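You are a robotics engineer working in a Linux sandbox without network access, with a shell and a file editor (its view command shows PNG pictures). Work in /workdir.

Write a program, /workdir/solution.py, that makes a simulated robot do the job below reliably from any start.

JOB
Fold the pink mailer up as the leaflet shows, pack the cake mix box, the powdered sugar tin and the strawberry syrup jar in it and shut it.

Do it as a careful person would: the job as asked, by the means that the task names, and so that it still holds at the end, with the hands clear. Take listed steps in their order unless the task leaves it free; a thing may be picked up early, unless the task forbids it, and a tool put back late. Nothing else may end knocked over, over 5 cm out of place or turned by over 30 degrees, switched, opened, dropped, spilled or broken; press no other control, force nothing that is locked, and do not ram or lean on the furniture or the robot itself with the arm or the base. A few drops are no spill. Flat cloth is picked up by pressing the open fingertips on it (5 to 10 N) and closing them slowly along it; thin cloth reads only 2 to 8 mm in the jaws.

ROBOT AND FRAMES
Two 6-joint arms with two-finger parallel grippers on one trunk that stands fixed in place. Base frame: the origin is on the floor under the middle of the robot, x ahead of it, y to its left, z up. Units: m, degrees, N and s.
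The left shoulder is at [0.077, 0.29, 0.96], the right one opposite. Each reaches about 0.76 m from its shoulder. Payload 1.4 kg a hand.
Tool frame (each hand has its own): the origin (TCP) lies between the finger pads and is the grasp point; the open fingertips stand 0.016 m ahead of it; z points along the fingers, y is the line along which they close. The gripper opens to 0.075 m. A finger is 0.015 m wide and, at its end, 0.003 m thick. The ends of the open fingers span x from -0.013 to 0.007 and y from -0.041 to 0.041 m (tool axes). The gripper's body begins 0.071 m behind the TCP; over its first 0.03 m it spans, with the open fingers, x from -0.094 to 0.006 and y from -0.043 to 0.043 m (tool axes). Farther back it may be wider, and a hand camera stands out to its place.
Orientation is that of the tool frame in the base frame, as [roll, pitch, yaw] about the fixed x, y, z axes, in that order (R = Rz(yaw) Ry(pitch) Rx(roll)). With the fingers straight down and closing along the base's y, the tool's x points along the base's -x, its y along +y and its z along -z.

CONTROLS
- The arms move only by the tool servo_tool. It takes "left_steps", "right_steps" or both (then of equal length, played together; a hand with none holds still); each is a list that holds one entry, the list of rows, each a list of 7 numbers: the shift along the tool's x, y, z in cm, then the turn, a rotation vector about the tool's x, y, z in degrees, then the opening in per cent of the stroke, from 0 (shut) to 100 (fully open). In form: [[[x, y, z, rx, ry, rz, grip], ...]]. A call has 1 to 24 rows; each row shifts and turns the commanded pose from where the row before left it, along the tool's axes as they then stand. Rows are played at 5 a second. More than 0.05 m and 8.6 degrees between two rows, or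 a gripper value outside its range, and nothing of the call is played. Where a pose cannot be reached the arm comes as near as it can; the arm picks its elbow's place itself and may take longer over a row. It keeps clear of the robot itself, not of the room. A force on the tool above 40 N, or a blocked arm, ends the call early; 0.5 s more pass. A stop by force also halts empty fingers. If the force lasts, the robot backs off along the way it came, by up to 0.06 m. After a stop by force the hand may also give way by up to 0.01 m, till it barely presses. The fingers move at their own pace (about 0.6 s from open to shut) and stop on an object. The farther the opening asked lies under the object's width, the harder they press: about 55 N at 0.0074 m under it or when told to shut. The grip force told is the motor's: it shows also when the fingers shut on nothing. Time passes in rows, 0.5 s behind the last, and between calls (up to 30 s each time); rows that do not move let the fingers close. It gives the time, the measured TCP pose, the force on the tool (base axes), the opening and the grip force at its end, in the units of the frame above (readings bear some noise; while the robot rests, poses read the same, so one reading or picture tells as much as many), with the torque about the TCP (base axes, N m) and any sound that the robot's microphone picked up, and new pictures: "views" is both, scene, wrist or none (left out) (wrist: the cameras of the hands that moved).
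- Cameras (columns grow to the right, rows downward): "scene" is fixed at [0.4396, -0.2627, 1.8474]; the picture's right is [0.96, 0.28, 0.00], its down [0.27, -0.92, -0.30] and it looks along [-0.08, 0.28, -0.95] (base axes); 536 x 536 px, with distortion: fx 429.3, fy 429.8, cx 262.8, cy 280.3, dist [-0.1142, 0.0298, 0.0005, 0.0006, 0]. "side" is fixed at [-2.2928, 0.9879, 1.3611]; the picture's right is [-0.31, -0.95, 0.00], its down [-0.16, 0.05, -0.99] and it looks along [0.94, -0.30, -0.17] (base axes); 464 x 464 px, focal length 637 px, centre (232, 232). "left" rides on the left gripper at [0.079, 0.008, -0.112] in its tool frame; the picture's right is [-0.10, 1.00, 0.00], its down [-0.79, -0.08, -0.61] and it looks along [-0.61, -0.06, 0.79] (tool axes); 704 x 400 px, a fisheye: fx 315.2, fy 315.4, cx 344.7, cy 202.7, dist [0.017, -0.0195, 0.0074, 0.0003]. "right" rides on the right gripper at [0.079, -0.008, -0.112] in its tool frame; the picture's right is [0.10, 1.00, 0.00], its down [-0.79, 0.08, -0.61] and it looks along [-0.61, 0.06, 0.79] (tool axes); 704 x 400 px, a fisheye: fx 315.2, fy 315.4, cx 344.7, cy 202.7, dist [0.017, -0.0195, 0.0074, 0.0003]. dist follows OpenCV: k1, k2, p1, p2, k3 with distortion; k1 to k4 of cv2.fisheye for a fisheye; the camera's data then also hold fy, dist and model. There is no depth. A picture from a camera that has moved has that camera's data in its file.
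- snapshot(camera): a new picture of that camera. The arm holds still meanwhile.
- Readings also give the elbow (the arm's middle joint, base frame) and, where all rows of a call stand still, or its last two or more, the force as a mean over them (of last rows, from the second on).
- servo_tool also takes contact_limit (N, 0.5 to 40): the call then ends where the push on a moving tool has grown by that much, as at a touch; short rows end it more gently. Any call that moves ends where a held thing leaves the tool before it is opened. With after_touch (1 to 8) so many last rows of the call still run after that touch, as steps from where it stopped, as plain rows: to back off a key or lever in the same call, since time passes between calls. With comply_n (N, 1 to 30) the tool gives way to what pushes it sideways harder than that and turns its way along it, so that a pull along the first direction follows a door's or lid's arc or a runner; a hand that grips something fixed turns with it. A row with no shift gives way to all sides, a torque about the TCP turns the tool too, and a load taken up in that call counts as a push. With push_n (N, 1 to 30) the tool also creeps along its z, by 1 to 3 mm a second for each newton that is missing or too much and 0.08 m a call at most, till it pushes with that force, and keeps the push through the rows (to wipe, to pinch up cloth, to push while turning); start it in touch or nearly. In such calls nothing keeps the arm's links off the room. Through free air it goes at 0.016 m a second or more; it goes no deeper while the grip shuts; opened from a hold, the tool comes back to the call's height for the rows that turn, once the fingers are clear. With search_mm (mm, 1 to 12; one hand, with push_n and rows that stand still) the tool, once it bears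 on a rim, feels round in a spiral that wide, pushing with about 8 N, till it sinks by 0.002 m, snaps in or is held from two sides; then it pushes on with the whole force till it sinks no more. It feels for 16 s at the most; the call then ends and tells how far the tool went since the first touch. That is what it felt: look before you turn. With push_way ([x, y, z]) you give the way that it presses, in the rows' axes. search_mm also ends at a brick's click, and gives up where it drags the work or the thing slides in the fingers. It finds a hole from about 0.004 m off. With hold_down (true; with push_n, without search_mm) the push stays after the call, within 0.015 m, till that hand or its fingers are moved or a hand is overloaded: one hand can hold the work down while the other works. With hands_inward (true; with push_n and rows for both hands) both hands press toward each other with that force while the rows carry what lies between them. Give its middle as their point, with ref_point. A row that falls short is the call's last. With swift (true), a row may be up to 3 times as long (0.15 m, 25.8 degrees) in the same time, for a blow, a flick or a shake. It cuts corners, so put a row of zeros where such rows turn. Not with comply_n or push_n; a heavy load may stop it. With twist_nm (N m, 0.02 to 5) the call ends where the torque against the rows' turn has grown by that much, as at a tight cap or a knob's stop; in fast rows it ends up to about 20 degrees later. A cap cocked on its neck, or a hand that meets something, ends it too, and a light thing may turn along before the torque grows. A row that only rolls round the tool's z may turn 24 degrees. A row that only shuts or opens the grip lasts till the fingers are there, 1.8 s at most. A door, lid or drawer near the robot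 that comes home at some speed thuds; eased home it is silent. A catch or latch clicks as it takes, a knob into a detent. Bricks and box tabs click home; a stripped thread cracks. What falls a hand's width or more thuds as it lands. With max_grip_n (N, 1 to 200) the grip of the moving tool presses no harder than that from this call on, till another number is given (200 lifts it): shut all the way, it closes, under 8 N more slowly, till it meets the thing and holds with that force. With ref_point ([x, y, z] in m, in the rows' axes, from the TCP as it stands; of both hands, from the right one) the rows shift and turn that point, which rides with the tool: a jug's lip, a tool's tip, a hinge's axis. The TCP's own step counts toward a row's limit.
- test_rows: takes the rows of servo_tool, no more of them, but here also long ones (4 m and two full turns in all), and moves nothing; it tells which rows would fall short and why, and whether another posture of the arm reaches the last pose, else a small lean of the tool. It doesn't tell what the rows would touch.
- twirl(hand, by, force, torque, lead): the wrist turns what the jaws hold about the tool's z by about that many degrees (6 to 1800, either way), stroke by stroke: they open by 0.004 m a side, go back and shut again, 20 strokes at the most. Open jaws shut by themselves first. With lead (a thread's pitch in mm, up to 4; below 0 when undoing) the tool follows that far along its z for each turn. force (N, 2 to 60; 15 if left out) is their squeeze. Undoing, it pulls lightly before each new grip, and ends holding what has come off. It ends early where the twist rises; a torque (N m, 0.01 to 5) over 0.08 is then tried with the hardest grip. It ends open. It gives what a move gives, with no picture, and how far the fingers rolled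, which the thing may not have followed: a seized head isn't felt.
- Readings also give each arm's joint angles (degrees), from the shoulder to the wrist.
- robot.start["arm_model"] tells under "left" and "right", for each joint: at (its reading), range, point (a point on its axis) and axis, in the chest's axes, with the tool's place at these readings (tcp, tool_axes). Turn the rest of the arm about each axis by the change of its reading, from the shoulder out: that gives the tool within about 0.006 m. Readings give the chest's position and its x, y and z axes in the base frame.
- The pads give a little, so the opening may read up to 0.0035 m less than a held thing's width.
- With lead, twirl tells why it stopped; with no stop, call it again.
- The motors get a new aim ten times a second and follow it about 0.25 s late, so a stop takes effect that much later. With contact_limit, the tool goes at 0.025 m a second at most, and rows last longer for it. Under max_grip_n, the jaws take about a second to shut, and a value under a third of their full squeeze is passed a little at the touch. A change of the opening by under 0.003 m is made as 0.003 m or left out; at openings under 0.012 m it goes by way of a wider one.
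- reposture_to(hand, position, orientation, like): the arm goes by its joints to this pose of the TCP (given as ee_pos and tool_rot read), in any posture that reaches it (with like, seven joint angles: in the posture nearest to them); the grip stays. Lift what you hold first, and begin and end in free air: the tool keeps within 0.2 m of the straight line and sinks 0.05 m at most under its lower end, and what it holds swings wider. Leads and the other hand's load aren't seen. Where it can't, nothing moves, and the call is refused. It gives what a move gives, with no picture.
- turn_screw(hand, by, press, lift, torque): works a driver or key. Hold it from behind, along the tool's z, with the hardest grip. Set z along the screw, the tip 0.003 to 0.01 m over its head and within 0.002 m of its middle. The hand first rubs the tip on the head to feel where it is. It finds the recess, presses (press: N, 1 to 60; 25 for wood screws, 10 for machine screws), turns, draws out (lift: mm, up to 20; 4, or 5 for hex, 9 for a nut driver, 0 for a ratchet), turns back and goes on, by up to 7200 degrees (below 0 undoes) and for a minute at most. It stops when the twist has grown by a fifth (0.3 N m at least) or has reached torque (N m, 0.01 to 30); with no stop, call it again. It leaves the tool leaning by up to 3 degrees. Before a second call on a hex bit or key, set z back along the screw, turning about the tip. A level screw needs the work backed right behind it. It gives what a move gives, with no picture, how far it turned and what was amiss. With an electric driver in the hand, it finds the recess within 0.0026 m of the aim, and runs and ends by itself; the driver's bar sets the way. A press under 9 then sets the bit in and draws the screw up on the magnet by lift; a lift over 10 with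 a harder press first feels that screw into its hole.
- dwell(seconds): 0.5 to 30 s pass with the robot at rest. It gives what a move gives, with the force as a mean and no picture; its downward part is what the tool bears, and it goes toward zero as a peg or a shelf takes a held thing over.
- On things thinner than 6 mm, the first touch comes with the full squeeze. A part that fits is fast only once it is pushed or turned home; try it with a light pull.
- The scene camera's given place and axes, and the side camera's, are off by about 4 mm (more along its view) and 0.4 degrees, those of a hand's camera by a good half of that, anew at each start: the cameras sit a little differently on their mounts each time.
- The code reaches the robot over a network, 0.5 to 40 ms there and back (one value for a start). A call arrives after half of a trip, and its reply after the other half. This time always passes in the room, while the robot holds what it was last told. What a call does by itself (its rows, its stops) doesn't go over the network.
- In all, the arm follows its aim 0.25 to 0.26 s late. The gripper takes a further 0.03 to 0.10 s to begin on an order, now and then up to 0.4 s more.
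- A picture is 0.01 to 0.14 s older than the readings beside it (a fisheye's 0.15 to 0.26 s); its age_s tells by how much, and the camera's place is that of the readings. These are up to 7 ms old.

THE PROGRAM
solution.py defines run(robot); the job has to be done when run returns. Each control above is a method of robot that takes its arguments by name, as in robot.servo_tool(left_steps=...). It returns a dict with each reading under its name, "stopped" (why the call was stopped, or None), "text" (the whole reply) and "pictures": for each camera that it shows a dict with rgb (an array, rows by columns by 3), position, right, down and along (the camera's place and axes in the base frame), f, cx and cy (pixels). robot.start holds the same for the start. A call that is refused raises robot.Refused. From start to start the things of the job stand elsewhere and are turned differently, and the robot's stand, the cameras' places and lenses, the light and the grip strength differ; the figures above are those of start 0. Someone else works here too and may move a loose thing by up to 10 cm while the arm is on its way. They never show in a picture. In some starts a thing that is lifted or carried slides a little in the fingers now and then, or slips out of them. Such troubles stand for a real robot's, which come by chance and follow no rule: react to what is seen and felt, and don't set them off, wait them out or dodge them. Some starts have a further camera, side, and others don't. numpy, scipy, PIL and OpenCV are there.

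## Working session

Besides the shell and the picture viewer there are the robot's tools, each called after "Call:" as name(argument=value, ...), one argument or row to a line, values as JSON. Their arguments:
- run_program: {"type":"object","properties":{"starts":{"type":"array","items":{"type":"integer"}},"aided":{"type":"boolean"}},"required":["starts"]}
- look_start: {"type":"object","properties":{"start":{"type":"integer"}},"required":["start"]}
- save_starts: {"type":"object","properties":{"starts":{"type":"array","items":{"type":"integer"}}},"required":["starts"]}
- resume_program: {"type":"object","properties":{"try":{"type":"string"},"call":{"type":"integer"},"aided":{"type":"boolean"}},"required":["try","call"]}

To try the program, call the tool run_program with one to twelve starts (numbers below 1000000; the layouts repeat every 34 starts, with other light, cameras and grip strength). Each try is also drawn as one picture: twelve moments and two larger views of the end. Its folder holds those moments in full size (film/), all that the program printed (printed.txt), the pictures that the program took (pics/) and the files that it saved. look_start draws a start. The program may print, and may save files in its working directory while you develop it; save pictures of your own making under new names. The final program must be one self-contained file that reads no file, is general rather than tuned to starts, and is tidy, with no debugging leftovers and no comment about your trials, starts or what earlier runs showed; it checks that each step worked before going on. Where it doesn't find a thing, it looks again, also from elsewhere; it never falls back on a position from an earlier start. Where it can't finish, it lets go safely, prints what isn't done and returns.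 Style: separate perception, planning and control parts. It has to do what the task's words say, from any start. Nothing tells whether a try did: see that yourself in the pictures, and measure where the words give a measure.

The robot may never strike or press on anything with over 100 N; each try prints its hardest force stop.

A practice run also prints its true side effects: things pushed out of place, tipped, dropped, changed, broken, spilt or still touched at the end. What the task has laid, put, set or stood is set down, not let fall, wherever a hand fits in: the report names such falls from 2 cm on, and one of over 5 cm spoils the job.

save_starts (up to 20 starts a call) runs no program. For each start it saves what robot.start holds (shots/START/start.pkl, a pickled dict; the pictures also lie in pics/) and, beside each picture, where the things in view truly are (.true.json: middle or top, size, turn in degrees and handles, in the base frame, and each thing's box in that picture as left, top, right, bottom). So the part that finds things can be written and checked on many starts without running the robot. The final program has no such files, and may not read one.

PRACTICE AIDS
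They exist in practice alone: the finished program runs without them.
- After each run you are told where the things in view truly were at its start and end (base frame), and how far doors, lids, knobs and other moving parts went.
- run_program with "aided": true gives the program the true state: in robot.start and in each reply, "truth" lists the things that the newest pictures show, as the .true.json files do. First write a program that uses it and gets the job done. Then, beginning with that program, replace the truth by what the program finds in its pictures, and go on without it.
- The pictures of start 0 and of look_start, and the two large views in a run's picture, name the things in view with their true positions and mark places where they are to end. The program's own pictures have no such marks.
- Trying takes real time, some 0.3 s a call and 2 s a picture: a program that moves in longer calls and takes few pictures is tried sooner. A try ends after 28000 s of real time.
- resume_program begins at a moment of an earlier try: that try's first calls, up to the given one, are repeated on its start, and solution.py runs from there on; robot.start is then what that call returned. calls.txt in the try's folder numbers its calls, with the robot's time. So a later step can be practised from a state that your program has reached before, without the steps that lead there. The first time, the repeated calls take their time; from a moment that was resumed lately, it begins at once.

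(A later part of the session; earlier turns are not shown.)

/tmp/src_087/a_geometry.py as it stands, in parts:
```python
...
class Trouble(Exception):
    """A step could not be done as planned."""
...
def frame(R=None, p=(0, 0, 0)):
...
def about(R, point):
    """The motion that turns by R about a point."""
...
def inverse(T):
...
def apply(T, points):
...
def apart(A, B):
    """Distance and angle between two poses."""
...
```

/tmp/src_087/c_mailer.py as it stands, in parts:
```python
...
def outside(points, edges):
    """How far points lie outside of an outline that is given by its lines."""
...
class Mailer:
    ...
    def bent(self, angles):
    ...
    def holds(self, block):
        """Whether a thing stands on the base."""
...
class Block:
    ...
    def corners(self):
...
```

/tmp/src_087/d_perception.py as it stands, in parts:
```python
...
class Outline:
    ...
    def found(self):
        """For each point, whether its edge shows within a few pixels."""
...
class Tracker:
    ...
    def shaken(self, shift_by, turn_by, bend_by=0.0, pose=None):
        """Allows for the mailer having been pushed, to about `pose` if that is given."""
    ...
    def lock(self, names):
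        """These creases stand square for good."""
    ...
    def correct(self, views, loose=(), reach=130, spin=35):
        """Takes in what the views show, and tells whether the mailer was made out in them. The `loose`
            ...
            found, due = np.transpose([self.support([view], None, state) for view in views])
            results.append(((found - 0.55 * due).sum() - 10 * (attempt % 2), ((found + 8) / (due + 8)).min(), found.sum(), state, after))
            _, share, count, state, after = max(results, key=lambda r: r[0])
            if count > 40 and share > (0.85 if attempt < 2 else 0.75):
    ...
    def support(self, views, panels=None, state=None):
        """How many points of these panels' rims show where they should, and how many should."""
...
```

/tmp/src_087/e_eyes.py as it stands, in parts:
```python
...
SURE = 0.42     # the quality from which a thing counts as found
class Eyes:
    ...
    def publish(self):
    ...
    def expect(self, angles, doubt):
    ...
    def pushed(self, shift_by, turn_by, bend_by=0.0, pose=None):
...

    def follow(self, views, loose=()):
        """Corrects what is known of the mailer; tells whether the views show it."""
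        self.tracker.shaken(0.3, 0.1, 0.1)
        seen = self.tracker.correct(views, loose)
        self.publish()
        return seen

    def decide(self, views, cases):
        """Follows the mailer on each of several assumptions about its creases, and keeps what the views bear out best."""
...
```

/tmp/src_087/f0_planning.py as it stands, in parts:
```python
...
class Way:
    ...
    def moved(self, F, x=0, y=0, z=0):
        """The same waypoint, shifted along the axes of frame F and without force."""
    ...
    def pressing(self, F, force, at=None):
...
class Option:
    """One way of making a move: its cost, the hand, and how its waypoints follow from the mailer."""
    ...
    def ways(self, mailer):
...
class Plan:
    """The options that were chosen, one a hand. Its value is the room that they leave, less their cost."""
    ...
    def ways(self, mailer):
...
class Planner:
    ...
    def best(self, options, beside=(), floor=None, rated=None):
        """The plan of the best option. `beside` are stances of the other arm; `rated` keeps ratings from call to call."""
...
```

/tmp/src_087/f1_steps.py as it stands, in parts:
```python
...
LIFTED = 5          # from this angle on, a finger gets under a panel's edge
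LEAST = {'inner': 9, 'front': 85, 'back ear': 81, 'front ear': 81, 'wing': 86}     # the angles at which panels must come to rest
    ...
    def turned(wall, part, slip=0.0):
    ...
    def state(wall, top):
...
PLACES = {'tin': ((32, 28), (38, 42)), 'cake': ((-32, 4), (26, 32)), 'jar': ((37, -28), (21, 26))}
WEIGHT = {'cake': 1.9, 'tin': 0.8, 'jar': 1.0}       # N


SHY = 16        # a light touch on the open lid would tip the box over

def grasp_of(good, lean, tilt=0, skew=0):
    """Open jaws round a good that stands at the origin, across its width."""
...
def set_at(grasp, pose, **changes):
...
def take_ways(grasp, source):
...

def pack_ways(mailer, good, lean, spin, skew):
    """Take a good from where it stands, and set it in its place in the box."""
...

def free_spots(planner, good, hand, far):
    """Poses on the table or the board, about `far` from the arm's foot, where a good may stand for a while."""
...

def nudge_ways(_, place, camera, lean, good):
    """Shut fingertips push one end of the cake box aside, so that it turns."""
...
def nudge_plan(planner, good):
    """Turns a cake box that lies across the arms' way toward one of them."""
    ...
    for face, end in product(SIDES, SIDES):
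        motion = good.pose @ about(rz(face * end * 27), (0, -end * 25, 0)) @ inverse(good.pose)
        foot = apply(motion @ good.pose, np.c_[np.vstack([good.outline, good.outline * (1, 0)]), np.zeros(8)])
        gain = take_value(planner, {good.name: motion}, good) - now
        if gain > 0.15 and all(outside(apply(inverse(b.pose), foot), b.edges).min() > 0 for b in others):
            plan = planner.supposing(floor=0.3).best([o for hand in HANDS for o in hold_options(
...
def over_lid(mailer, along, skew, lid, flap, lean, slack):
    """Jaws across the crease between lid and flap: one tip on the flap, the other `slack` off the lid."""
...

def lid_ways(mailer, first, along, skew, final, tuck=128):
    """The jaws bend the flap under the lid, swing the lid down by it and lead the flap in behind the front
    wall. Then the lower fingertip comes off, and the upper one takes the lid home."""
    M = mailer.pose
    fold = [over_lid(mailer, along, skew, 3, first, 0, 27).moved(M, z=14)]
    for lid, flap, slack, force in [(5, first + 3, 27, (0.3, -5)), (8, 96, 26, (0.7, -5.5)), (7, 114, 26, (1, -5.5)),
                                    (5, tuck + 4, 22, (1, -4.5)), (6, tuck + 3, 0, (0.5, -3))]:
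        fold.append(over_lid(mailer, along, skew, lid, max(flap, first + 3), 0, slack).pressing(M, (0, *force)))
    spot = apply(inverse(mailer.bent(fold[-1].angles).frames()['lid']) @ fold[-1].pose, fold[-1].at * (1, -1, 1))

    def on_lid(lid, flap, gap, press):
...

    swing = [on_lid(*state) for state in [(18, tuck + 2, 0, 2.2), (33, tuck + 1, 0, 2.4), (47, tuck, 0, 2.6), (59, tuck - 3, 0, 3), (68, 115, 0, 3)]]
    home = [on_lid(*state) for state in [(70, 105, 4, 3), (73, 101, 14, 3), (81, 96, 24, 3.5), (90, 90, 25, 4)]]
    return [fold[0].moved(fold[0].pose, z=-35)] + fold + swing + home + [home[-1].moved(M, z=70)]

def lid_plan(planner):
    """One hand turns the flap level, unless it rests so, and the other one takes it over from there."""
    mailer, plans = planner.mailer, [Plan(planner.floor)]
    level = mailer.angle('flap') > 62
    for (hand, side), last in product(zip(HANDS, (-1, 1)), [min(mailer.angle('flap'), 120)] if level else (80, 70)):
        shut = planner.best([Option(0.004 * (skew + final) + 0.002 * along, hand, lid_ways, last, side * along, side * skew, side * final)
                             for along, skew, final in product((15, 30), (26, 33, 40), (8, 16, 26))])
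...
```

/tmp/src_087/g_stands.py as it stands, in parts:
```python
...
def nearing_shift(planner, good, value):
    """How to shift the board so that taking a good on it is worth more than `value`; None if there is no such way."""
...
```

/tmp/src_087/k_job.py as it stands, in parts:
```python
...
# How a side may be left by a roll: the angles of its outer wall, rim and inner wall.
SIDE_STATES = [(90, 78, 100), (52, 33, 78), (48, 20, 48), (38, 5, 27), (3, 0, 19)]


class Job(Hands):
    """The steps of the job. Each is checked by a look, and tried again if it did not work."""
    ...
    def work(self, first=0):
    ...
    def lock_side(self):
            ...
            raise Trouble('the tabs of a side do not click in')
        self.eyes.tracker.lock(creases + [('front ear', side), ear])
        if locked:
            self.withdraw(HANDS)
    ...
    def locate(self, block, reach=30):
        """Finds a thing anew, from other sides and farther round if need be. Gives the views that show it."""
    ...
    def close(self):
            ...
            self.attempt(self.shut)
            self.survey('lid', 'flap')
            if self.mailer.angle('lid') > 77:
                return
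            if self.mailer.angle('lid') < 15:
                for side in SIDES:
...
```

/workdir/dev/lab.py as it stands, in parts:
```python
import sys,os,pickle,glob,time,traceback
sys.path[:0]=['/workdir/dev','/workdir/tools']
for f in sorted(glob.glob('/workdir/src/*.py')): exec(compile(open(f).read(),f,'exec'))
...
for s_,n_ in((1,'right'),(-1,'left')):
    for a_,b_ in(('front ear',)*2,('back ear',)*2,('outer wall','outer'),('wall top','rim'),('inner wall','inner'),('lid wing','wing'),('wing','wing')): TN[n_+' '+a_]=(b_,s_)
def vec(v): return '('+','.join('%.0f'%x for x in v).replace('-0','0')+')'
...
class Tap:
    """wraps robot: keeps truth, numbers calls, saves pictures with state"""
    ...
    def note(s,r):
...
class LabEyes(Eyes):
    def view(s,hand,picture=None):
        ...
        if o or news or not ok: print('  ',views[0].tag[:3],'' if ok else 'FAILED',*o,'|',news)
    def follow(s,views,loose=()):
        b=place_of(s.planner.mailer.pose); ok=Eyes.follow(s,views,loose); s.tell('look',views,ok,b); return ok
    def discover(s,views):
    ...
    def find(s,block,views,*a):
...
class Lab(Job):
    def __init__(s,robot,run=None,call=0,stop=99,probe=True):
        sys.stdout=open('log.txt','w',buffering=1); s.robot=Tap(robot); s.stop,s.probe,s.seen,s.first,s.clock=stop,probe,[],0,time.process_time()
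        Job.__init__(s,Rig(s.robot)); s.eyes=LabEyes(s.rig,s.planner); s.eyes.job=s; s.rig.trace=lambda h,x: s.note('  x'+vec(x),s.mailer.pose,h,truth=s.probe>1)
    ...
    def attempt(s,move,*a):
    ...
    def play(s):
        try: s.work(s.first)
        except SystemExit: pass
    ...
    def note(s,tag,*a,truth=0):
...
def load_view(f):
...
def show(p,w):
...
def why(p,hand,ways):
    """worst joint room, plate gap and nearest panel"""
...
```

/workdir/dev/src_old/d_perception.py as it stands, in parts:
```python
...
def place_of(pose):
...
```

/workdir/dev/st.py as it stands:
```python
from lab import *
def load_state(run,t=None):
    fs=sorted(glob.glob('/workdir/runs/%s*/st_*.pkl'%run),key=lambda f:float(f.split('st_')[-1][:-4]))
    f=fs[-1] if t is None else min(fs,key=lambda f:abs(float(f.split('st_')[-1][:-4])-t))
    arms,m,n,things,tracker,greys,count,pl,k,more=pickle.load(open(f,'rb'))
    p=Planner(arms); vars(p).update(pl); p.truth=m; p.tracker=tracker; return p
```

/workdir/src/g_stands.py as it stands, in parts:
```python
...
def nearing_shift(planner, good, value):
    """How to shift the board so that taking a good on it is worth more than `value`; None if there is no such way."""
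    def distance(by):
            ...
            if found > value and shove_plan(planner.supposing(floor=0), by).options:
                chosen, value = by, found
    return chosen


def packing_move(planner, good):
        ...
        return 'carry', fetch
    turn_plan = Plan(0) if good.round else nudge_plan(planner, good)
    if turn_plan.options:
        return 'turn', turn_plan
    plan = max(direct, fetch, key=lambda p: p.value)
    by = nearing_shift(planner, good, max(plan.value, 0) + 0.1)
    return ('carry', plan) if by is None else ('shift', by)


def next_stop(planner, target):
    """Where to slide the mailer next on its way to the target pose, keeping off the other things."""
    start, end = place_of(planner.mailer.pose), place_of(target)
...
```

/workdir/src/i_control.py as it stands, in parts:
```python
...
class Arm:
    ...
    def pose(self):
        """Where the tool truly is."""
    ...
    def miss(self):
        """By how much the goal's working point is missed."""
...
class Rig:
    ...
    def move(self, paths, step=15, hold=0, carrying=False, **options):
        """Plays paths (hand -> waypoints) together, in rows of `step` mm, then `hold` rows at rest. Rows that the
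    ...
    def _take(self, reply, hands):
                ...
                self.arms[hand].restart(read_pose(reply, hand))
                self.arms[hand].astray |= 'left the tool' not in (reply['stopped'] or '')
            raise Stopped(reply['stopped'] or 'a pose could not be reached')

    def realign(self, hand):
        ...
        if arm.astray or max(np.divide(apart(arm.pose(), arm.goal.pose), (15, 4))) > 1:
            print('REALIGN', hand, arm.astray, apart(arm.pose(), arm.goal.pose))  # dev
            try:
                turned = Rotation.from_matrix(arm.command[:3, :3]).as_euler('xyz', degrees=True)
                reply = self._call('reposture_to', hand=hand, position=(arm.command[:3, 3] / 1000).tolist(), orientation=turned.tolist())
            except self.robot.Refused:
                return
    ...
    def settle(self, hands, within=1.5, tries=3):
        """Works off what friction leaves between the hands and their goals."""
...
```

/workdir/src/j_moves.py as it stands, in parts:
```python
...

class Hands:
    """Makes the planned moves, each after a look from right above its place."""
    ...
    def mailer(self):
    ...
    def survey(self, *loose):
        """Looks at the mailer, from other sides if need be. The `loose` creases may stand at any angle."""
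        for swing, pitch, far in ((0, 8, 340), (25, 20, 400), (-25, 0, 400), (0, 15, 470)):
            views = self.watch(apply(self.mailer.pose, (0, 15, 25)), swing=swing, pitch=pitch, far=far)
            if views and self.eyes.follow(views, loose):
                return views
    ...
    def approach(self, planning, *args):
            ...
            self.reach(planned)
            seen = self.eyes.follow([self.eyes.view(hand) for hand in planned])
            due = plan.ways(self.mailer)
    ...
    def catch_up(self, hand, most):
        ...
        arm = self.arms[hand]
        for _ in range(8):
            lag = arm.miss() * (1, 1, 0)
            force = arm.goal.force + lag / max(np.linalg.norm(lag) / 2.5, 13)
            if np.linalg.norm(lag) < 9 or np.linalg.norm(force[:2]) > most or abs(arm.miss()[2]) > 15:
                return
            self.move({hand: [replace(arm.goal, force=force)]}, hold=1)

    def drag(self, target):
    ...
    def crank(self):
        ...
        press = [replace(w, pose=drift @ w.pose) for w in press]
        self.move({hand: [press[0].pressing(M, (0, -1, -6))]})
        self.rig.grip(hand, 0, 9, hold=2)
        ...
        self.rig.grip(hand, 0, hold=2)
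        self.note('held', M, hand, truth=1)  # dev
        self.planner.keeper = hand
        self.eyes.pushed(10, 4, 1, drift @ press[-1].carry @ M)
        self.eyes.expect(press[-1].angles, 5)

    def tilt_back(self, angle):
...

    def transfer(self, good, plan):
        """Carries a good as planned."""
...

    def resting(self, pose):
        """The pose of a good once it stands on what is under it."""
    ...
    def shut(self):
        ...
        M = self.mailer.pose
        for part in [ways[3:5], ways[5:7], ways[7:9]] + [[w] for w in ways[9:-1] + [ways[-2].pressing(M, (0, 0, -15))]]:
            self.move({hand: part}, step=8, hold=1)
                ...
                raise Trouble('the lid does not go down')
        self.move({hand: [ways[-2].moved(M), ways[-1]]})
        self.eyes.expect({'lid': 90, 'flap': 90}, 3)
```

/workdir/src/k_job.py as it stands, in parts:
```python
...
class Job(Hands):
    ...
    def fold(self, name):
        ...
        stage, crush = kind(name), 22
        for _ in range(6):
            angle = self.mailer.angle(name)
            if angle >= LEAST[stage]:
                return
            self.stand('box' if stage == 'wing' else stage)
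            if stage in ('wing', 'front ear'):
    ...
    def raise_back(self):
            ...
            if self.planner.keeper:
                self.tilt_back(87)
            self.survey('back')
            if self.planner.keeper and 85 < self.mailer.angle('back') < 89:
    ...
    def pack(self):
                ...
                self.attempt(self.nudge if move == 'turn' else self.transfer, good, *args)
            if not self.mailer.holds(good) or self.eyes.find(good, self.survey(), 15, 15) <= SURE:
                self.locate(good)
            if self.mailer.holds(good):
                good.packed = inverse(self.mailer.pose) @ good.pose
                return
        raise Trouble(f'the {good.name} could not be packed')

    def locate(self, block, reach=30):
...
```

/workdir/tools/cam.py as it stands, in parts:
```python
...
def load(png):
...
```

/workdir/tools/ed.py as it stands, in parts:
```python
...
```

View /workdir/runs/088_start197/film.png

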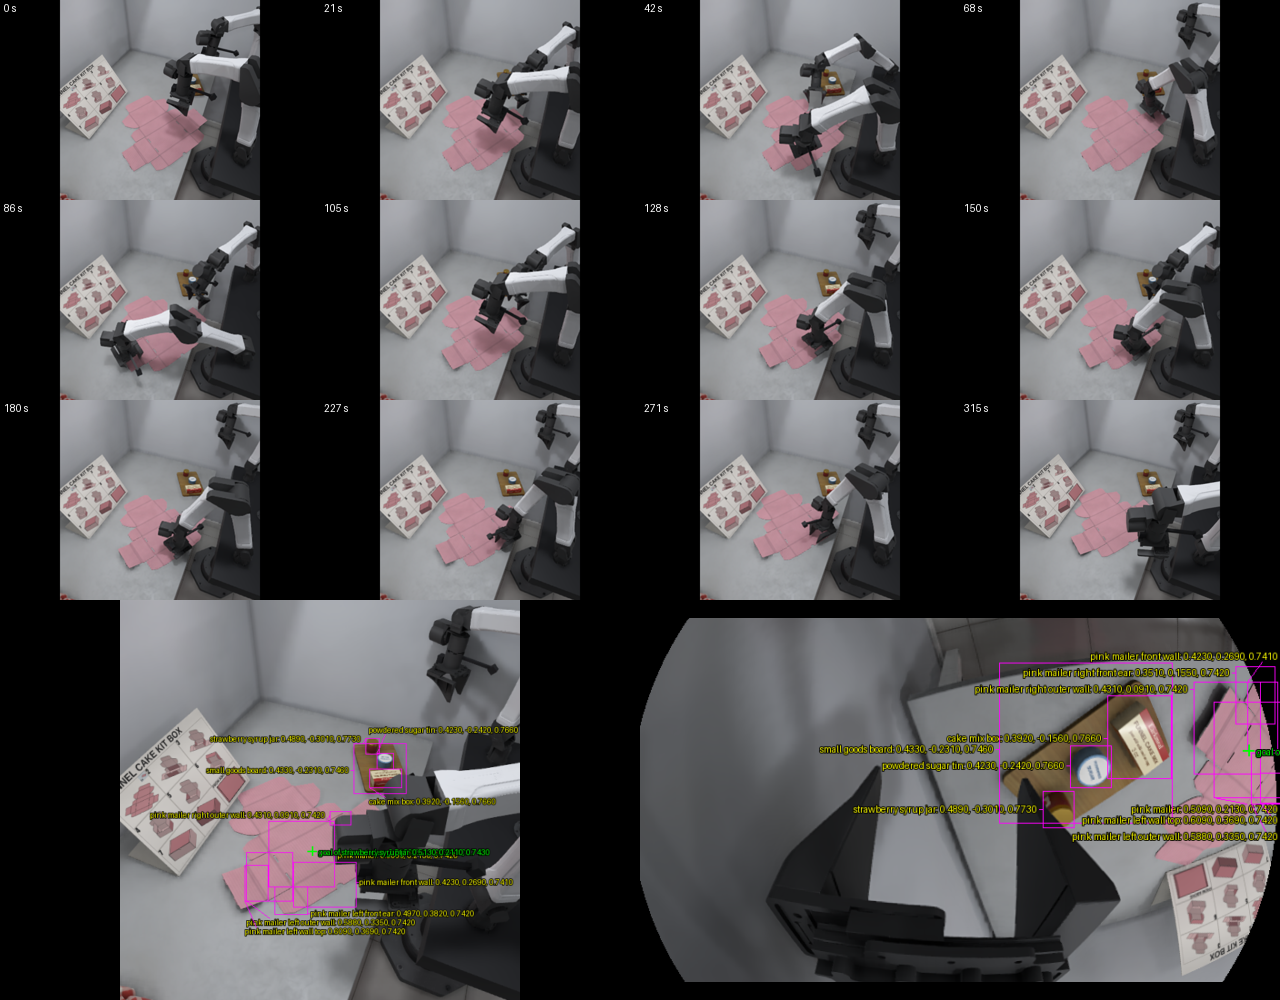

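```bash
cd /workdir
cat > /tmp/e1.py <<'E'
from ed import *
edit('src/i_control.py',
("""                self.arms[hand].astray |= 'left the tool' not in (reply['stopped'] or '')
""","""                self.arms[hand].astray = True
"""),
("""orientation=turned.tolist())
""","""orientation=turned.tolist(),
                                   like=list(self.reply[hand + '_joint angles']))
"""),
("print('REALIGN', hand, arm.astray, apart(arm.pose(), arm.goal.pose))  # dev","print('REALIGN', hand, arm.astray, vec(apart(arm.pose(), arm.goal.pose)))  # dev"))

edit('src/e_eyes.py',
('''    def follow(self, views, loose=()):
        """Corrects what is known of the mailer; tells whether the views show it."""
        self.tracker.shaken(0.3, 0.1, 0.1)
        seen = self.tracker.correct(views, loose)
        self.publish()
        return seen
''','''    def follow(self, views, loose=(), reach=130):
        """Corrects what is known of the mailer; tells whether the views show it within `reach` of where it was."""
        self.tracker.shaken(0.3, 0.1, 0.1)
        seen = self.tracker.correct(views, loose, reach)
        self.publish()
        return seen
'''))
edit('src/d_perception.py',
("""            results.append(((found - 0.55 * due).sum() - 10 * (attempt % 2), ((found + 8) / (due + 8)).min(), found.sum(), state, after))
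""","""            found = found * (np.linalg.norm(state[:2] - self.state[:2]) < 1.4 * reach)
            results.append(((found - 0.55 * due).sum() - 10 * (attempt % 2), ((found + 8) / (due + 8)).min(), found.sum(), state, after))
"""))

edit('src/j_moves.py',
("""        for swing, pitch, far in ((0, 8, 340), (25, 20, 400), (-25, 0, 400), (0, 15, 470)):
            views = self.watch(apply(self.mailer.pose, (0, 15, 25)), swing=swing, pitch=pitch, far=far)
            if views and self.eyes.follow(views, loose):""",
"""        for swing, pitch, far, reach in ((0, 8, 340, 130), (25, 20, 400, 130), (-25, 0, 400, 180), (0, 15, 470, 260)):
            views = self.watch(apply(self.mailer.pose, (0, 15, 25)), swing=swing, pitch=pitch, far=far)
            if views and self.eyes.follow(views, loose, reach):"""),
("seen = self.eyes.follow([self.eyes.view(hand) for hand in planned])","seen = self.eyes.follow([self.eyes.view(hand) for hand in planned], reach=90)"))

sub('src/j_moves.py',"        self.move({hand: [press[0].pressing(M, (0, -1, -6))]})","        self.note('held', M","""        last = self.pin(hand, press)
        self.note('stop', M, hand, truth=1)  # dev
        self.rig.grip(hand, 0, hold=2)
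""")
edit('src/j_moves.py',
("""        self.eyes.pushed(10, 4, 1, drift @ press[-1].carry @ M)
        self.eyes.expect(press[-1].angles, 5)
""",'''        self.eyes.pushed(10, 4, 1, drift @ last.carry @ M)
        self.eyes.expect(last.angles, 5)

    def pin(self, hand, ways):
        """Takes a back ear down the waypoints while it pivots in a light grip; gives the one that is reached.
        An ear that lags cocks the jaws. The hand then goes back a little, and comes again with more force."""
        arm, M, k = self.arms[hand], self.mailer.pose, 0
        for squeeze, more in PIN_TRIES:
            self.move({hand: [ways[k].pressing(M, (0, -1, -6))]})
            self.rig.grip(hand, 0, squeeze, hold=2)
            self.note('eased', M, hand, truth=1)  # dev
            for k in range(k + 1, len(ways)):
                self.move({hand: [replace(ways[k], force=ways[k].force - M[:3, :3] @ (0, more, more))]}, step=5, hold=2)
                self.note('pin', M, hand, truth=1)  # dev
                if arm.miss()[2] < -5:
                    break
            else:
                self.move({hand: ways[-1:]}, hold=3)
                return ways[-1]
            k = max(k - 2, 0)
        self.move({hand: [ways[k].pressing(M, (0, -1, -6))]}, step=5)
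        return ways[k]
'''),
("class Hands:","PIN_TRIES = ((9, 0), (8, 1.5), (7, 2.5), (9, 3.5), (6, 3.5))     # the squeeze, and the force that is added, in N\n\n\nclass Hands:"))

sub('src/j_moves.py',"    def transfer(self, good, plan):","    def resting(",'''    def grasp(self, hand, good, take):
        """Lowers open jaws round a good, once they stand well over it, and shuts them. Gives the width that they reach."""
        level = np.eye(4)
        for height, within in ((32, 2.5), (12, 3), (0, 2)):
            self.move({hand: [take.moved(level, z=height)]}, step=8, hold=1)
            if self.arms[hand].miss()[2] < -11 and height < 30:
                raise Trouble(f'a finger came down on the {good.name}')
            self.rig.settle([hand], within)
        held = self.rig.grip(hand, 0, 14)
        self.note('taken', good.pose, hand)  # dev
        if abs(held - good.size[0]) > 8:
            raise Trouble(f'the jaws missed the {good.name}')
        return held

    def transfer(self, good, plan):
        """Carries a good as planned."""
        hand, (_, take, *planned) = self.hover(plan, good)
        arm, level, held = self.arms[hand], np.eye(4), self.grasp(hand, good, take)
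        slip, grasp = inverse(take.pose) @ arm.pose(), inverse(take.pose) @ good.pose

        def due():
            return [replace(w, pose=w.pose @ slip, width=held) for w in plan.ways(self.mailer)[hand][2:]]

        self.planner.blocks.remove(good)
        try:
            arm.weight = WEIGHT[good.name]
            self.move({hand: [replace(take.moved(level, z=45), width=held)]}, carrying=True)
            arm.load = apply(inverse(take.pose), good.corners())
            self.go({hand: due()[0]}, carrying=True)
            if plan.options[0].make is pack_ways:
                self.eyes.follow([self.eyes.view(hand)], reach=90)
            above, lower, put = due()
            self.move({hand: [above, lower]}, hold=1, carrying=True)
            self.rig.settle([hand], 2)
            self.move({hand: [put.moved(level, z=5)]}, step=8, hold=1, carrying=True)
            self.rig.settle([hand], 2)
            self.move({hand: [put.moved(level, z=-1)]}, step=3, hold=1, carrying=True)
            self.note('put', self.mailer.pose, hand)  # dev
        finally:
            good.pose = self.resting(arm.pose() @ inverse(slip) @ grasp)
            self.planner.blocks.append(good)
        self.rig.grip(hand, planned[-1].width)
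        self.move({hand: [replace(w, width=arm.goal.width) for w in (lower, above)]})

    def adjust(self, good):
        """Takes a good that stands in the box, and slides it to its place."""
        (hand, (_, lower, take, end, *away)), = self.approach(adjust_plan, good).items()
        self.move({hand: [lower]})
        held, start = self.grasp(hand, good, take), self.arms[hand].pose()
        self.move({hand: [replace(w, width=held).moved(np.eye(4), z=2) for w in (take, end)]}, step=5, hold=1)
        self.rig.settle([hand], 2)
        self.move({hand: [replace(end, width=held)]}, hold=1)
        good.pose = self.resting(self.arms[hand].pose() @ inverse(start) @ good.pose)
        self.rig.grip(hand, end.width)
        self.move({hand: away})

''')

sub('src/f1_steps.py',"def pack_ways(","def free_spots(",'''def place_for(planner, good):
    """A good's place in the box, and the gap that it has there before and behind it: midway between its neighbours."""
    to_box, (x, y) = inverse(planner.mailer.pose), PLACES[good.name][0]
    low, high = FREE_DEPTH + good.size[1] / 2 * np.array([1, -1])
    for other in GOODS:
        if good.round and other.round and other.name != good.name:
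            block = planner.block(other.name)
            ox, oy = PLACES[other.name][0] if block.packed is None else (to_box @ block.pose)[:2, 3]
            reach = np.sqrt(max((good.size[0] + other.size[0]) ** 2 / 4 - (x - ox) ** 2, 0))
            low, high = (low, oy - reach) if oy > y else (oy + reach, high)
    return np.array([x, np.clip((low + high) / 2, y - 4, y + 4)]), (high - low) / 2


def misplaced(planner, good):
    """Whether a good in the box stands in the way of the flap, or of a good that is still to come."""
    others = [b for b in planner.blocks if b.round and good.round and b is not good and b.packed is None]
    return (apply(inverse(planner.mailer.pose), good.corners())[:, 1].min() < FREE_DEPTH[0] + 2 or
            any(place_for(planner, other)[1] < 4.5 for other in others))


def put_ways(mailer, good, place, lean, skew):
    """From over the box down to a place in it. The front one of the round goods keeps forward on its way."""
    target = mailer.pose @ frame(rz(skew), (*place, CARD))
    put = set_at(grasp_of(good, lean), target, width=good.size[0] + 7, room=1, touch=tuple(PLACES))
    return [put.moved(target, y=-20, z=100), put.moved(target, y=-3 * (place[1] < 15), z=52), put]


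def pack_ways(mailer, good, place, lean, spin, skew):
    """Take a good from where it stands, and set it in its place in the box."""
    return take_ways(grasp_of(good, lean), good.pose @ frame(rz(spin))) + put_ways(mailer, good, place, lean, skew)


def pack_plan(planner, good):
    leans, spins, skews = PLACES[good.name][1], range(0, 360, 20 if good.round else 180), (0, 15, -15) if good.round else (0,)
    across, place = {hand: max(-side * good.pose[1, 3], 0) / 1000 for hand, side in zip(HANDS, SIDES)}, place_for(planner, good)[0]
    return planner.best([Option(0.004 * abs(skew) + 0.02 * abs(lean - leans[0]) + across[hand], hand, pack_ways, good, place, lean, spin, skew)
                         for hand, lean, spin, skew in product(HANDS, leans, spins, skews)])


def adjust_ways(mailer, good, now, place, lean, part):
    """Jaws that take a good in the box, a `part` of the way from its place to where it is `now`, and slide it there."""
    spot = np.array([now[0], place[1] + part * (now[1] - place[1])])
    down, up = (put_ways(mailer, good, p, lean, 0) for p in (spot, spot + place - now))
    return [replace(w, width=good.size[0] + 12) for w in down] + up[::-1]


def adjust_plan(planner, good):
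    now, leans = (inverse(planner.mailer.pose) @ good.pose)[:2, 3], PLACES[good.name][1]
    return planner.best([Option(0.5 * (1 - part) + 0.02 * abs(lean - leans[0]), hand, adjust_ways, good, now, place_for(planner, good)[0], lean, part)
                         for hand, lean, part in product(HANDS, (*leans, leans[0] - 5), (1, 0.75, 0.5, 0.3))])


''')
edit('src/f1_steps.py',
("""WEIGHT = {'cake': 1.9, 'tin': 0.8, 'jar': 1.0}       # N


""","""FREE_DEPTH = np.array([-59.5, 63.5])      # from behind the tucked flap to the back wall
WEIGHT = {'cake': 1.9, 'tin': 0.8, 'jar': 1.0}       # N
"""),
("about(rz(face * end * 27), (0, -end * 25, 0))","about(rz(face * end * 21), (0, -end * 70, 0))"),
("""        if gain > 0.15 and all(""","""        stays = resting_on(planner, motion @ good.pose, 15) is resting_on(planner, good.pose, 0)
        if gain > 0.15 and stays and all("""),
("def nudge_ways(",'''def resting_on(planner, pose, margin):
    """The board, if a good with this pose has its middle so far inside of that."""
    board = planner.block('board')
    return board if outside(apply(inverse(board.pose), pose[:3, 3]), board.edges) < -margin else None


def nudge_ways('''))
edit('src/g_stands.py',
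("""    turn_plan = Plan(0) if good.round else nudge_plan(planner, good)
    if turn_plan.options:
        return 'turn', turn_plan
    plan = max(direct, fetch, key=lambda p: p.value)
    by = nearing_shift(planner, good, max(plan.value, 0) + 0.1)
    return ('carry', plan) if by is None else ('shift', by)
""","""    plan = max(direct, fetch, key=lambda p: p.value)
    by, value = nearing_shift(planner, good, max(plan.value, 0) + 0.1)
    turn_plan = Plan(0) if good.round or value > 0.45 else nudge_plan(planner, good)
    if turn_plan.options:
        return 'turn', turn_plan
    return ('carry', plan) if by is None else ('shift', by)
"""),
("""is worth more than `value`; None if there is no such way.""","""is worth more than `value` (None if there is no such way), and that worth."""),
("""                chosen, value = by, found
    return chosen
""","""                chosen, value = by, found
    return chosen, value
"""))

edit('src/k_job.py',
("""            if not self.mailer.holds(good) or self.eyes.find(good, self.survey(), 15, 15) <= SURE:
                self.locate(good)
            if self.mailer.holds(good):
                good.packed = inverse(self.mailer.pose) @ good.pose
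                return
        raise Trouble(f'the {good.name} could not be packed')
""",'''            if self.in_box(good):
                break
        else:
            raise Trouble(f'the {good.name} could not be packed')
        for _ in range(2):
            if misplaced(self.planner, good):
                self.attempt(self.adjust, good)
                if not self.in_box(good):
                    raise Trouble(f'the {good.name} is no longer in the box')

    def in_box(self, good):
        """Looks where a good has got to, and tells whether it is in the box."""
        good.packed = None
        near = np.linalg.norm((good.pose - self.mailer.pose)[:3, 3]) < 130
        if not near or self.eyes.find(good, self.survey(), 18, 15) <= SURE:
            self.locate(good)
        if self.mailer.holds(good):
            good.packed = inverse(self.mailer.pose) @ good.pose
        return good.packed is not None
'''),
("""                self.tilt_back(87)
""","""                self.attempt(self.tilt_back, 87)
"""),
("""        for _ in range(6):
            angle = self.mailer.angle(name)
            if angle >= LEAST[stage]:
                return
""","""        for _ in range(8):
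            angle = self.mailer.angle(name)
            if angle >= LEAST[stage]:
                return
            if angle < LIFTED and self.made.count(self.pinch_lift) >= 2:
                self.shunned.append(place_of(self.mailer.pose))
"""))
E
PYTHONPATH=tools python3 /tmp/e1.py; sed -i 's/def follow(s,views,loose=()):/def follow(s,views,loose=(),reach=130):/; s/ok=Eyes.follow(s,views,loose)/ok=Eyes.follow(s,views,loose,reach)/' dev/lab.py; grep -n "follow" dev/lab.py | cut -c1-120; grep -n "joint angles" -r src | head -3; python3 -c "
import pickle,glob
f=sorted(glob.glob('shots/*/start.pkl'))[0]; s=pickle.load(open(f,'rb')); print([k for k in s if 'joint' in k], s['left_joint angles'] if 'left_joint angles' in s else None)"
```

```text
56:    def follow(s,views,loose=(),reach=130):
57:        b=place_of(s.planner.mailer.pose); ok=Eyes.follow(s,views,loose,reach); s.tell('look',views,ok,b); return ok
src/a_geometry.py:4:Lengths are in millimetres and angles in degrees, except for joint angles (radians).
src/i_control.py:255:                                   like=list(self.reply[hand + '_joint angles']))
['left_joint angles', 'right_joint angles'] [30.6, 14.7, 0.0, 94.5, 70.7, 89.2, 30.0]
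```

```bash
cd /workdir; cat > /tmp/l1.py <<'E'
import sys; sys.path.insert(0,'/workdir/dev')
from lab import *
for run,n in [('088_start218',109),('088_start229',124),('088_start229',131),('088_start191',103),('088_start228',106),('088_start211',None),('086_start137',None),('086_start139',None)]:
    fs=sorted(glob.glob('/workdir/runs/%s/v_*.pkl'%run))
    if n is None:
        k=[i for i,f in enumerate(fs) if pickle.load(open(f,'rb'))[4][2+NAMES.index('lid')]>80][0]; n=int(fs[k][-8:-5])
    vs=[load_view(f) for f in fs if int(f[-8:-5]) in (n,n+1)]; views=[v[0] for v in vs]; tr,m=vs[0][1],vs[0][2]
    tr.locked={(a,s) for a in ('outer','rim','inner','front ear','back ear') for s in SIDES}
    out=[]; t0=time.time()
    for lid,flap in [(90,90),(72,75),(57,70),(35,60),(3,35)]:
        t=deepcopy(tr); t.bent('lid',lid,8); t.bent('flap',flap,8); ok=t.correct(views); f,d=t.support(views); mm=t.mailer()
        out.append('%d:%d/%d=%.0f(l%.0f f%.0f)'%(lid,f,d,f-.55*d,mm.angle('lid'),mm.angle('flap')))
    print(run[-3:],n,'true l%.0f f%.0f'%(m.angle('lid'),m.angle('flap')),*out,'%.0fs'%(time.time()-t0),flush=True)
E
python3 /tmp/l1.py; (python3 /tmp/r5.py 088_start210 088_start218 088_start227 088_start213 088_start189 088_start191 086_start142 086_start141 086_start150 2>&1 | tail -12)
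```

```text
218 109 true l55 f69 90:281/359=84(l89 f82) 72:281/359=84(l89 f82) 57:308/330=126(l55 f72) 35:308/330=126(l55 f72) 3:167/320=-9(l3 f35) 6s
229 124 true l30 f52 90:350/446=105(l86 f88) 72:292/382=82(l84 f91) 57:258/358=61(l86 f87) 35:402/412=175(l29 f55) 3:382/408=158(l28 f35) 9s
229 131 true l36 f53 90:391/487=123(l89 f90) 72:289/352=95(l70 f91) 57:343/354=148(l34 f56) 35:341/351=148(l35 f55) 3:311/350=118(l14 f35) 8s
191 103 true l91 f89 90:356/369=153(l81 f91) 72:354/367=152(l81 f91) 57:295/346=105(l56 f82) 35:324/392=108(l39 f58) 3:305/325=126(l3 f35) 3s
228 106 true l91 f88 90:402/407=178(l90 f90) 72:355/368=153(l82 f91) 57:283/334=99(l56 f84) 35:359/392=143(l109 f68) 3:294/308=125(l3 f35) 3s
211 103 true l91 f89 90:344/356=148(l82 f90) 72:338/350=145(l81 f90) 57:295/338=109(l56 f90) 35:303/383=92(l41 f60) 3:290/305=122(l3 f35) 6s
137 95 true l91 f89 90:350/364=150(l82 f91) 72:349/364=149(l82 f91) 57:309/352=115(l56 f93) 35:298/371=94(l30 f59) 3:306/323=128(l3 f35) 6s
139 129 true l91 f89 90:387/402=166(l82 f90) 72:361/377=154(l81 f91) 57:295/350=102(l57 f84) 35:282/342=94(l27 f58) 3:319/329=138(l-9 f35) 3s
210 (378,89,-88) |j Pr1.0 |t Pr1.0 |c SHOVE(-40,-69)0.9 Fr0.5 Pr1.0 3s
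218 (373,93,-88) |j Pr1.0 |t Pr1.0 |c SHOVE(-61,-51)0.9 Fr0.5 Pr1.0 2s
227 (384,89,-89) |c Fr0.9 Pr0.9 |t Pr0.9 |j SHOVE(-45,0)0.9 Fr0.8 Pr1.0 1s
213 (378,63,-91) |c SHOVE(-53,-91)0.2 SHOVE(-45,0)0.6 Fr0.8 Pr1.0 |t Pr1.0 |j Fr0.9 Pr1.0 16s
189 (382,90,-89) |c Pr0.9 |t Fr0.8 Pr1.0 |j Fr0.8 Pr0.9 0s
191 (389,119,-88) |c Pr0.9 |t Pr1.0 |j Fr0.9 Pr1.0 0s
142 (375,95,-88) |j Pr1.0 |t Pr1.0 |c Fr0.4 Pr1.0 2s
141 (380,126,-90) |c Pr0.9 |t Pr1.0 |j SHOVE(-42,-15)0.9 Fr0.9 Pr1.0 1s
150 (382,129,-81) |j Pr1.0 |t Pr1.0 |c SHOVE(-99,-36)0.9 Fr0.6 Pr1.0 1s
```

```bash
cd /workdir; cat > /tmp/e2.py <<'E'
from ed import *
edit('src/f1_steps.py',
("def lid_ways(mailer, first, along, skew, final, tuck=128):","def lid_ways(mailer, rest, first, along, skew, final, tuck=128):"),
("""    wall. Then the lower fingertip comes off, and the upper one takes the lid home.\"\"\"
    M = mailer.pose
    fold = [over_lid(mailer, along, skew, 3, first, 0, 27).moved(M, z=14)]
""","""    wall. Then the lower fingertip comes off, and the upper one takes the lid home. At first the lid
    leans at `rest` and the flap stands at `first`.\"\"\"
    M, more = mailer.pose, min(rest - 3, 42)
    fold = [over_lid(mailer, along, skew, rest, first, 0.6 * more, 27).moved(M @ frame(rx(more)), z=14)]
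"""),
("""        fold.append(over_lid(mailer, along, skew, lid, max(flap, first + 3), 0, slack).pressing(M, (0, *force)))
""","""        w = over_lid(mailer, along, skew, lid + more, max(flap, first + 3), 0.6 * more, slack)
        fold.append(w.pressing(M @ frame(rx(more)), (0, *force)))
"""),
("""    swing = [on_lid(*state) for state in [(18, tuck + 2, 0, 2.2), (33, tuck + 1, 0, 2.4), (47, tuck, 0, 2.6), (59, tuck - 3, 0, 3), (68, 115, 0, 3)]]
""","""    swing = [on_lid(max(lid, more + 8), *state)
             for lid, *state in [(18, tuck + 2, 0, 2.2), (33, tuck + 1, 0, 2.4), (47, tuck, 0, 2.6), (59, tuck - 3, 0, 3), (68, 115, 0, 3)]]
"""),
("""    level = mailer.angle('flap') > 62
""","""    level = mailer.angle('flap') > 62 or mailer.angle('lid') > 22
    rest = max(mailer.angle('lid'), 3) if level else 3
"""),
("hand, lid_ways, last, side * along","hand, lid_ways, rest, last, side * along"),
("[home[-1].moved(M, z=70)]","[home[-1].moved(M, z=70), home[-1].moved(M, y=-40, z=125)]"))
edit('src/j_moves.py',
("""ways[9:-1] + [ways[-2].pressing(M, (0, 0, -15))]]:""","""ways[9:-2] + [ways[-3].pressing(M, (0, 0, -15))]]:"""),
("""        self.move({hand: [ways[-2].moved(M), ways[-1]]})
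""","""        self.move({hand: [ways[-3].moved(M), *ways[-2:]]})
"""))
edit('src/k_job.py',
("""            self.survey('lid', 'flap')
            if self.mailer.angle('lid') > 77:
                return
""","""            views = self.watch(apply(self.mailer.pose, (0, 0, 70)))
            self.eyes.decide(views, [dict(lid=lid, flap=flap) for lid, flap in LID_STATES])
            if self.mailer.angle('lid') > 76 and self.eyes.follow(views):
                return
            self.survey('lid', 'flap')
"""),
("SIDE_STATES = [(90, 78, 100), (52, 33, 78), (48, 20, 48), (38, 5, 27), (3, 0, 19)]\n",
"""SIDE_STATES = [(90, 78, 100), (52, 33, 78), (48, 20, 48), (38, 5, 27), (3, 0, 19)]
# How the lid and its flap may be left by a try at shutting.
LID_STATES = [(90, 90), (57, 70), (33, 60), (3, 35), (3, 70)]
"""),
("""            self.locate(good)
        if self.mailer.holds(good):
""","""            try:
                self.locate(good)
            except Trouble:
                if not self.mailer.holds(good):
                    raise
                print(f'The {good.name} was let go in the box and is seen nowhere else; it is taken to be in there')
        if self.mailer.holds(good):
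"""))
E
PYTHONPATH=tools python3 /tmp/e2.py; cat > /tmp/l2.py <<'E'
import sys; sys.path.insert(0,'/workdir/dev')
from st import *
for run in ('088_start218','088_start191','088_start228'):
  for lid,flap in ((1,2),(3,70),(25,60),(40,65),(56,69)):
    p=load_state(run); p.mailer=p.mailer.bent({'lid':lid,'flap':flap,('wing',1):90,('wing',-1):90}); plan=lid_plan(p)
    print(run[-3:],vec(place_of(p.mailer.pose)),lid,flap,'%.2f'%plan.value,*[(o.hand,vec(o.args),why(p,o.hand,o.ways(p.mailer))) for o in plan.options[-1:]])
p=load_state('088_start218',603); g=p.block('jar'); print(misplaced(p,g),place_for(p,g),place_for(p,p.block('tin'))); plan=adjust_plan(p,g); o=plan.options[0]; print(plan.value,o.hand,o.args[1:],[show(p,w) for w in o.ways(p.mailer)],why(p,o.hand,o.ways(p.mailer)))
p=load_state('088_start189',784); g=p.block('jar'); print(misplaced(p,p.block('tin')),place_for(p,g))
E
python3 /tmp/l2.py
```

```text
218 (346,98,-88) 1 2 0.83 ('left', '(3,80,-15,-26,-8)', '11[ 9fr:[3,-26,8]] 12[ 7fr:[3,-26,16]]')
218 (346,98,-88) 3 70 0.83 ('left', '(3,70,-15,-26,-8)', '11[ 9fr:[3,-26,8]] 12[ 7fr:[3,-26,16]]')
218 (346,98,-88) 25 60 0.83 ('left', '(25,60,-15,-26,-8)', '11[ 10fr:[3,-27,8]] 12[ 7fr:[3,-28,16]]')
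218 (346,98,-88) 40 65 0.83 ('left', '(40,65,-15,-26,-8)', '11[ 11fr:[3,-28,8]] 12[ 7fr:[3,-29,16]]')
218 (346,98,-88) 56 69 0.83 ('left', '(56,69,-15,-26,-8)', '11[ 11fr:[3,-26,16]] 12[ 7fr:[3,-29,16]]')
191 (381,127,-87) 1 2 -0.24 ('left', '(3,80,-15,-26,-8)', '11[ 2fr:[3,-26,8]] 12[ -0fr:[3,-26,16]]')
191 (381,127,-87) 3 70 -0.24 ('left', '(3,70,-15,-26,-8)', '11[ 2fr:[3,-26,8]] 12[ -0fr:[3,-26,16]]')
191 (381,127,-87) 25 60 -0.17 ('right', '(25,60,15,26,8)', '11[ 3fr:[3,27,8]] 12[ -0fr:[3,28,16]]')
191 (381,127,-87) 40 65 -0.13 ('left', '(40,65,-15,-26,-8)', '11[ 4fr:[3,-28,8]] 12[ 0fr:[3,-29,16]]')
191 (381,127,-87) 56 69 -0.11 ('right', '(56,69,15,26,8)', '11[ 4fr:[3,29,8]] 12[ 0fr:[3,30,16]]')
228 (377,93,-88) 1 2 -0.60
228 (377,93,-88) 3 70 -0.60
228 (377,93,-88) 25 60 -0.57 ('left', '(25,60,-15,-26,-8)', '11[ -1fr:[3,-28,8]] 12[ -2fr:[3,-26,16]] 13[ 12fr:[3,-28,16]]')
228 (377,93,-88) 40 65 -0.56 ('right', '(40,65,15,26,8)', '11[ -0fr:[3,29,8]] 12[ -2fr:[3,27,16]] 13[ 12fr:[3,30,16]]')
228 (377,93,-88) 56 69 -0.56 ('left', '(56,69,-15,-26,-8)', '11[ -0fr:[3,-29,8]] 12[ -2fr:[3,-27,16]] 13[ 12fr:[3,-30,16]]')
True (array([ 37. , -29.4]), np.float64(7.6253140723345005)) (array([32., 24.]), np.float64(14.398113823296406))
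1.0 left (array([ 36.2, -42.6]), array([ 37. , -29.4]), 21, 1) ['(36,-58,129) cam-90 lean(0,-21)', '(36,-41,81) cam-90 lean(0,-21)', '(36,-38,29) cam-90 lean(0,-21)', '(37,-25,29) cam-90 lean(0,-21)', '(37,-28,81) cam-90 lean(0,-21)', '(37,-45,129) cam-90 lean(0,-21)'] 2[ 2fr:[3,28,-38]] 3[ 10r.in:[3,-51,-38]]
False (array([ 37. , -30.8]), np.float64(6.158263967796785))
```

```bash
cd /workdir; cat > /tmp/e3.py <<'E'
from ed import *
edit('src/k_job.py',
("""        self.eyes.tracker.lock(creases + [('front ear', side), ear])
""","""        self.eyes.tracker.lock(creases + [('front ear', side), ear] + ['front'] * len(locked))
"""),
("""            if self.in_box(good):
                break
        else:
            raise Trouble(f'the {good.name} could not be packed')
        for _ in range(2):
""",'''            if self.in_box(good):
                return self.straighten(good)
        raise Trouble(f'the {good.name} could not be packed')

    def straighten(self, good):
        for _ in range(2):
'''))
edit('dev/lab.py',("stop=99,probe=True):","stop=99,probe=True,pre=''):"),("s.robot=Tap(robot);","s.robot=Tap(robot); s.pre=pre;"),
("        try: s.work(s.first)","        try: s.made,s.shunned,s.k=[],[],s.first; exec(s.pre,globals(),{'s':s}); s.work(s.first)"))
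E
PYTHONPATH=tools python3 /tmp/e3.py; cat tools/exp; tools/exp "'088_start217',413,stop=9,probe=1"; cat solution.py
```

```text
#!/bin/bash
# exp "ARGS of Lab" : writes a dev solution.py
cat > /workdir/solution.py <<F
import os; os.environ['OMP_NUM_THREADS']=os.environ['OPENBLAS_NUM_THREADS']='1'
import sys; sys.path.insert(0,'/workdir/dev')
from lab import *
def run(robot): Lab(robot,$1).play()
F
import os; os.environ['OMP_NUM_THREADS']=os.environ['OPENBLAS_NUM_THREADS']='1'
import sys; sys.path.insert(0,'/workdir/dev')
from lab import *
def run(robot): Lab(robot,'088_start217',413,stop=9,probe=1).play()
```

Call:
resume_program(
  try="088_start217",
  call=413,
  aided=true,
)

```text
start 217: the program ran to its end; ended at 456 s after 45 calls; force stops 0; side effects: kit box left back ear is still touched; picture: runs/090_start217/film.png
truly, at the start (base frame, m): pink mailer middle [0.332, 0.172, 0.741], turned -31.0 degrees; cake mix box middle [0.543, -0.098, 0.766], turned 128.0 degrees; pink mailer inside top [0.334, 0.175, 0.743], turned -31.0 degrees; powdered sugar tin middle [0.625, -0.059, 0.766], turned 113.0 degrees; strawberry syrup jar middle [0.676, 0.014, 0.773], turned 125.0 degrees; pink mailer back wall middle [0.386, 0.26, 0.741], turned to -0.0 degrees (shut 90.0, open 0.0); pink mailer front wall middle [0.279, 0.084, 0.741], turned to 0.0 degrees (shut 90.0, open 0.0); pink mailer right outer wall middle [0.456, 0.096, 0.741], turned to 0.0 degrees (shut 90.0, open 0.0); pink mailer right back ear middle [0.5, 0.188, 0.741], turned to 0.0 degrees (shut 90.0, open 0.0); pink mailer right front ear middle [0.395, 0.014, 0.741], turned to -0.0 degrees (shut 90.0, open 0.0); pink mailer right wall top middle [0.49, 0.075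, 0.741], turned to 0.0 degrees (shut 90.0, open 0.0); pink mailer left outer wall middle [0.208, 0.247, 0.741], turned to 0.0 degrees (shut 90.0, open 0.0); pink mailer left back ear middle [0.27, 0.329, 0.741], turned to 0.0 degrees (shut 90.0, open 0.0); pink mailer left front ear middle [0.164, 0.155, 0.741], turned to -0.0 degrees (shut 90.0, open 0.0); pink mailer lid middle [0.439, 0.346, 0.741], turned to 0.0 degrees (shut 90.0, open 0.0); pink mailer right inner wall middle [0.524, 0.055, 0.741], turned to 0.0 degrees (shut 90.0, open 0.0)
truly, at the end (base frame, m): pink mailer middle [0.362, 0.183, 0.741], turned -83.0 degrees; cake mix box middle [0.543, -0.098, 0.766], turned 128.0 degrees; pink mailer inside top [0.366, 0.184, 0.743], turned -83.0 degrees; powdered sugar tin middle [0.625, -0.059, 0.766], turned 113.0 degrees; strawberry syrup jar middle [0.676, 0.014, 0.773], turned 125.0 degrees; pink mailer left back ear middle [0.39, 0.304, 0.779], turned to 67.5 degrees (shut 90.0, open 0.0); pink mailer left outer wall middle [0.345, 0.327, 0.742], turned to 0.2 degrees (shut 90.0, open 0.0); pink mailer left front ear middle [0.311, 0.283, 0.779], turned to 90.0 degrees (shut 90.0, open 0.0); pink mailer left wall top middle [0.341, 0.367, 0.742], turned to 0.0 degrees (shut 90.0, open 0.0); pink mailer left inner wall middle [0.336, 0.404, 0.754], turned to 20.0 degrees (shut 90.0, open 0.0); pink mailer left lid wing middle [0.424, 0.316, 0.88], turned to 0.1 degrees (shut 90.0, open 0.0); pink mailer back wall middle [0.431, 0.191, 0.778], turned to 85.7 degrees (shut 90.0, open 0.0); pink mailer right lid wing middle [0.453, 0.069, 0.88], turned to 0.0 degrees (shut 90.0, open 0.0); pink mailer front wall middle [0.293, 0.175, 0.778], turned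 to 85.3 degrees (shut 90.0, open 0.0); pink mailer right front ear middle [0.335, 0.075, 0.779], turned to 91.1 degrees (shut 90.0, open 0.0); pink mailer lid middle [0.439, 0.192, 0.879], turned to -0.2 degrees (shut 90.0, open 0.0)
truly, parts that move: pink mailer back wall turns from 90 (shut) to 0 (open) degrees: -0 at the start, -0 to 92 on the way, 85.7 at the end; pink mailer front wall turns from 90 (shut) to 0 (open) degrees: 0 at the start, 0 to 153.7 on the way, 85.3 at the end; pink mailer right outer wall turns from 90 (shut) to 0 (open) degrees: 0 at the start, 0 to 0 on the way, -0 at the end; pink mailer right back ear turns from 90 (shut) to 0 (open) degrees: 0 at the start, 0 to 171.1 on the way, 90.9 at the end; pink mailer right front ear turns from 90 (shut) to 0 (open) degrees: -0 at the start, -38.1 to 171.8 on the way, 91.1 at the end; pink mailer right wall top turns from 90 (shut) to 0 (open) degrees: 0 at the start, -0.3 to 2.9 on the way, 0.1 at the end; pink mailer left outer wall turns from 90 (shut) to 0 (open) degrees: 0 at the start, 0 to 1.5 on the way, 0.2 at the end; pink mailer left back ear turns from 90 (shut) to 0 (open) degrees: 0 at the start, 0 to 165.4 on the way, 67.5 at the end
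```

```bash
cd /workdir; cat runs/090_start217/log.txt | cut -c1-150
```

```text
resume 425.9 /st_425.9.pkl step 8
== 8 raise_back[] t=426 call 413 cpu 0
 -413  crankL 0.06 (-106,102,44) cam-90 lean(0,24)
   071  d(-1,-7,-1) | M(328,174,-82) fr=85 r.frea=91 r.baea=91 r.in=19 l.frea=90 l.baea=88 l.in=20
     gripped  L e(0,1,-1) F(0,1,4) w2.2 g57 | l.baea=90
     cranked  L e(-5,-1,1) F(0,-1,4) w2.2 g57 | M(368,186,-84) ba=66 l.baea=69
     eased  L e(-1,-1,0) F(0,2,5) w2.7 g12 | 
     pin  L e(1,-7,-3) F(0,3,6) w2.7 g10 | ba=76
     pin  L e(1,-9,-5) F(0,3,5) w2.7 g11 | ba=84
!? 447.2 l (row 1: the arm would meet the robot's body; short by 0.006 m and 1.0 degrees; no cle
     pin  L e(-2,-16,-10) F(-2,-2,13) w2.7 g10 | ba=92
     pin  L e(-1,-8,-5) F(0,4,7) w2.7 g10 | 
     stop  L e(-1,-8,-5) F(-2,4,6) w2.7 g10 | 
     held  L e(-1,-8,-5) F(-1,4,7) w2.2 g58 | 
 -452   072  c(-16,-3,-1) | M(362,183,-83) ba=86
456 s: done with raising the back wall, crank, tilt_back
== 9 lock_side[] t=456 call 457 cpu 5
END t=456 M(362,183,-83.1) ba=86 fr=85 r.baea=91 r.frea=91 l.baea=68 l.frea=90 r.in=19 l.in=20
```

```bash
cd /workdir; tools/exp "'088_start217',413,stop=9,probe=1,pre='globals()[\"PIN_TRIES\"]=((18,0),)+PIN_TRIES[1:]'"; tail -1 solution.py
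```

```text
def run(robot): Lab(robot,'088_start217',413,stop=9,probe=1,pre='globals()["PIN_TRIES"]=((18,0),)+PIN_TRIES[1:]').play()
```

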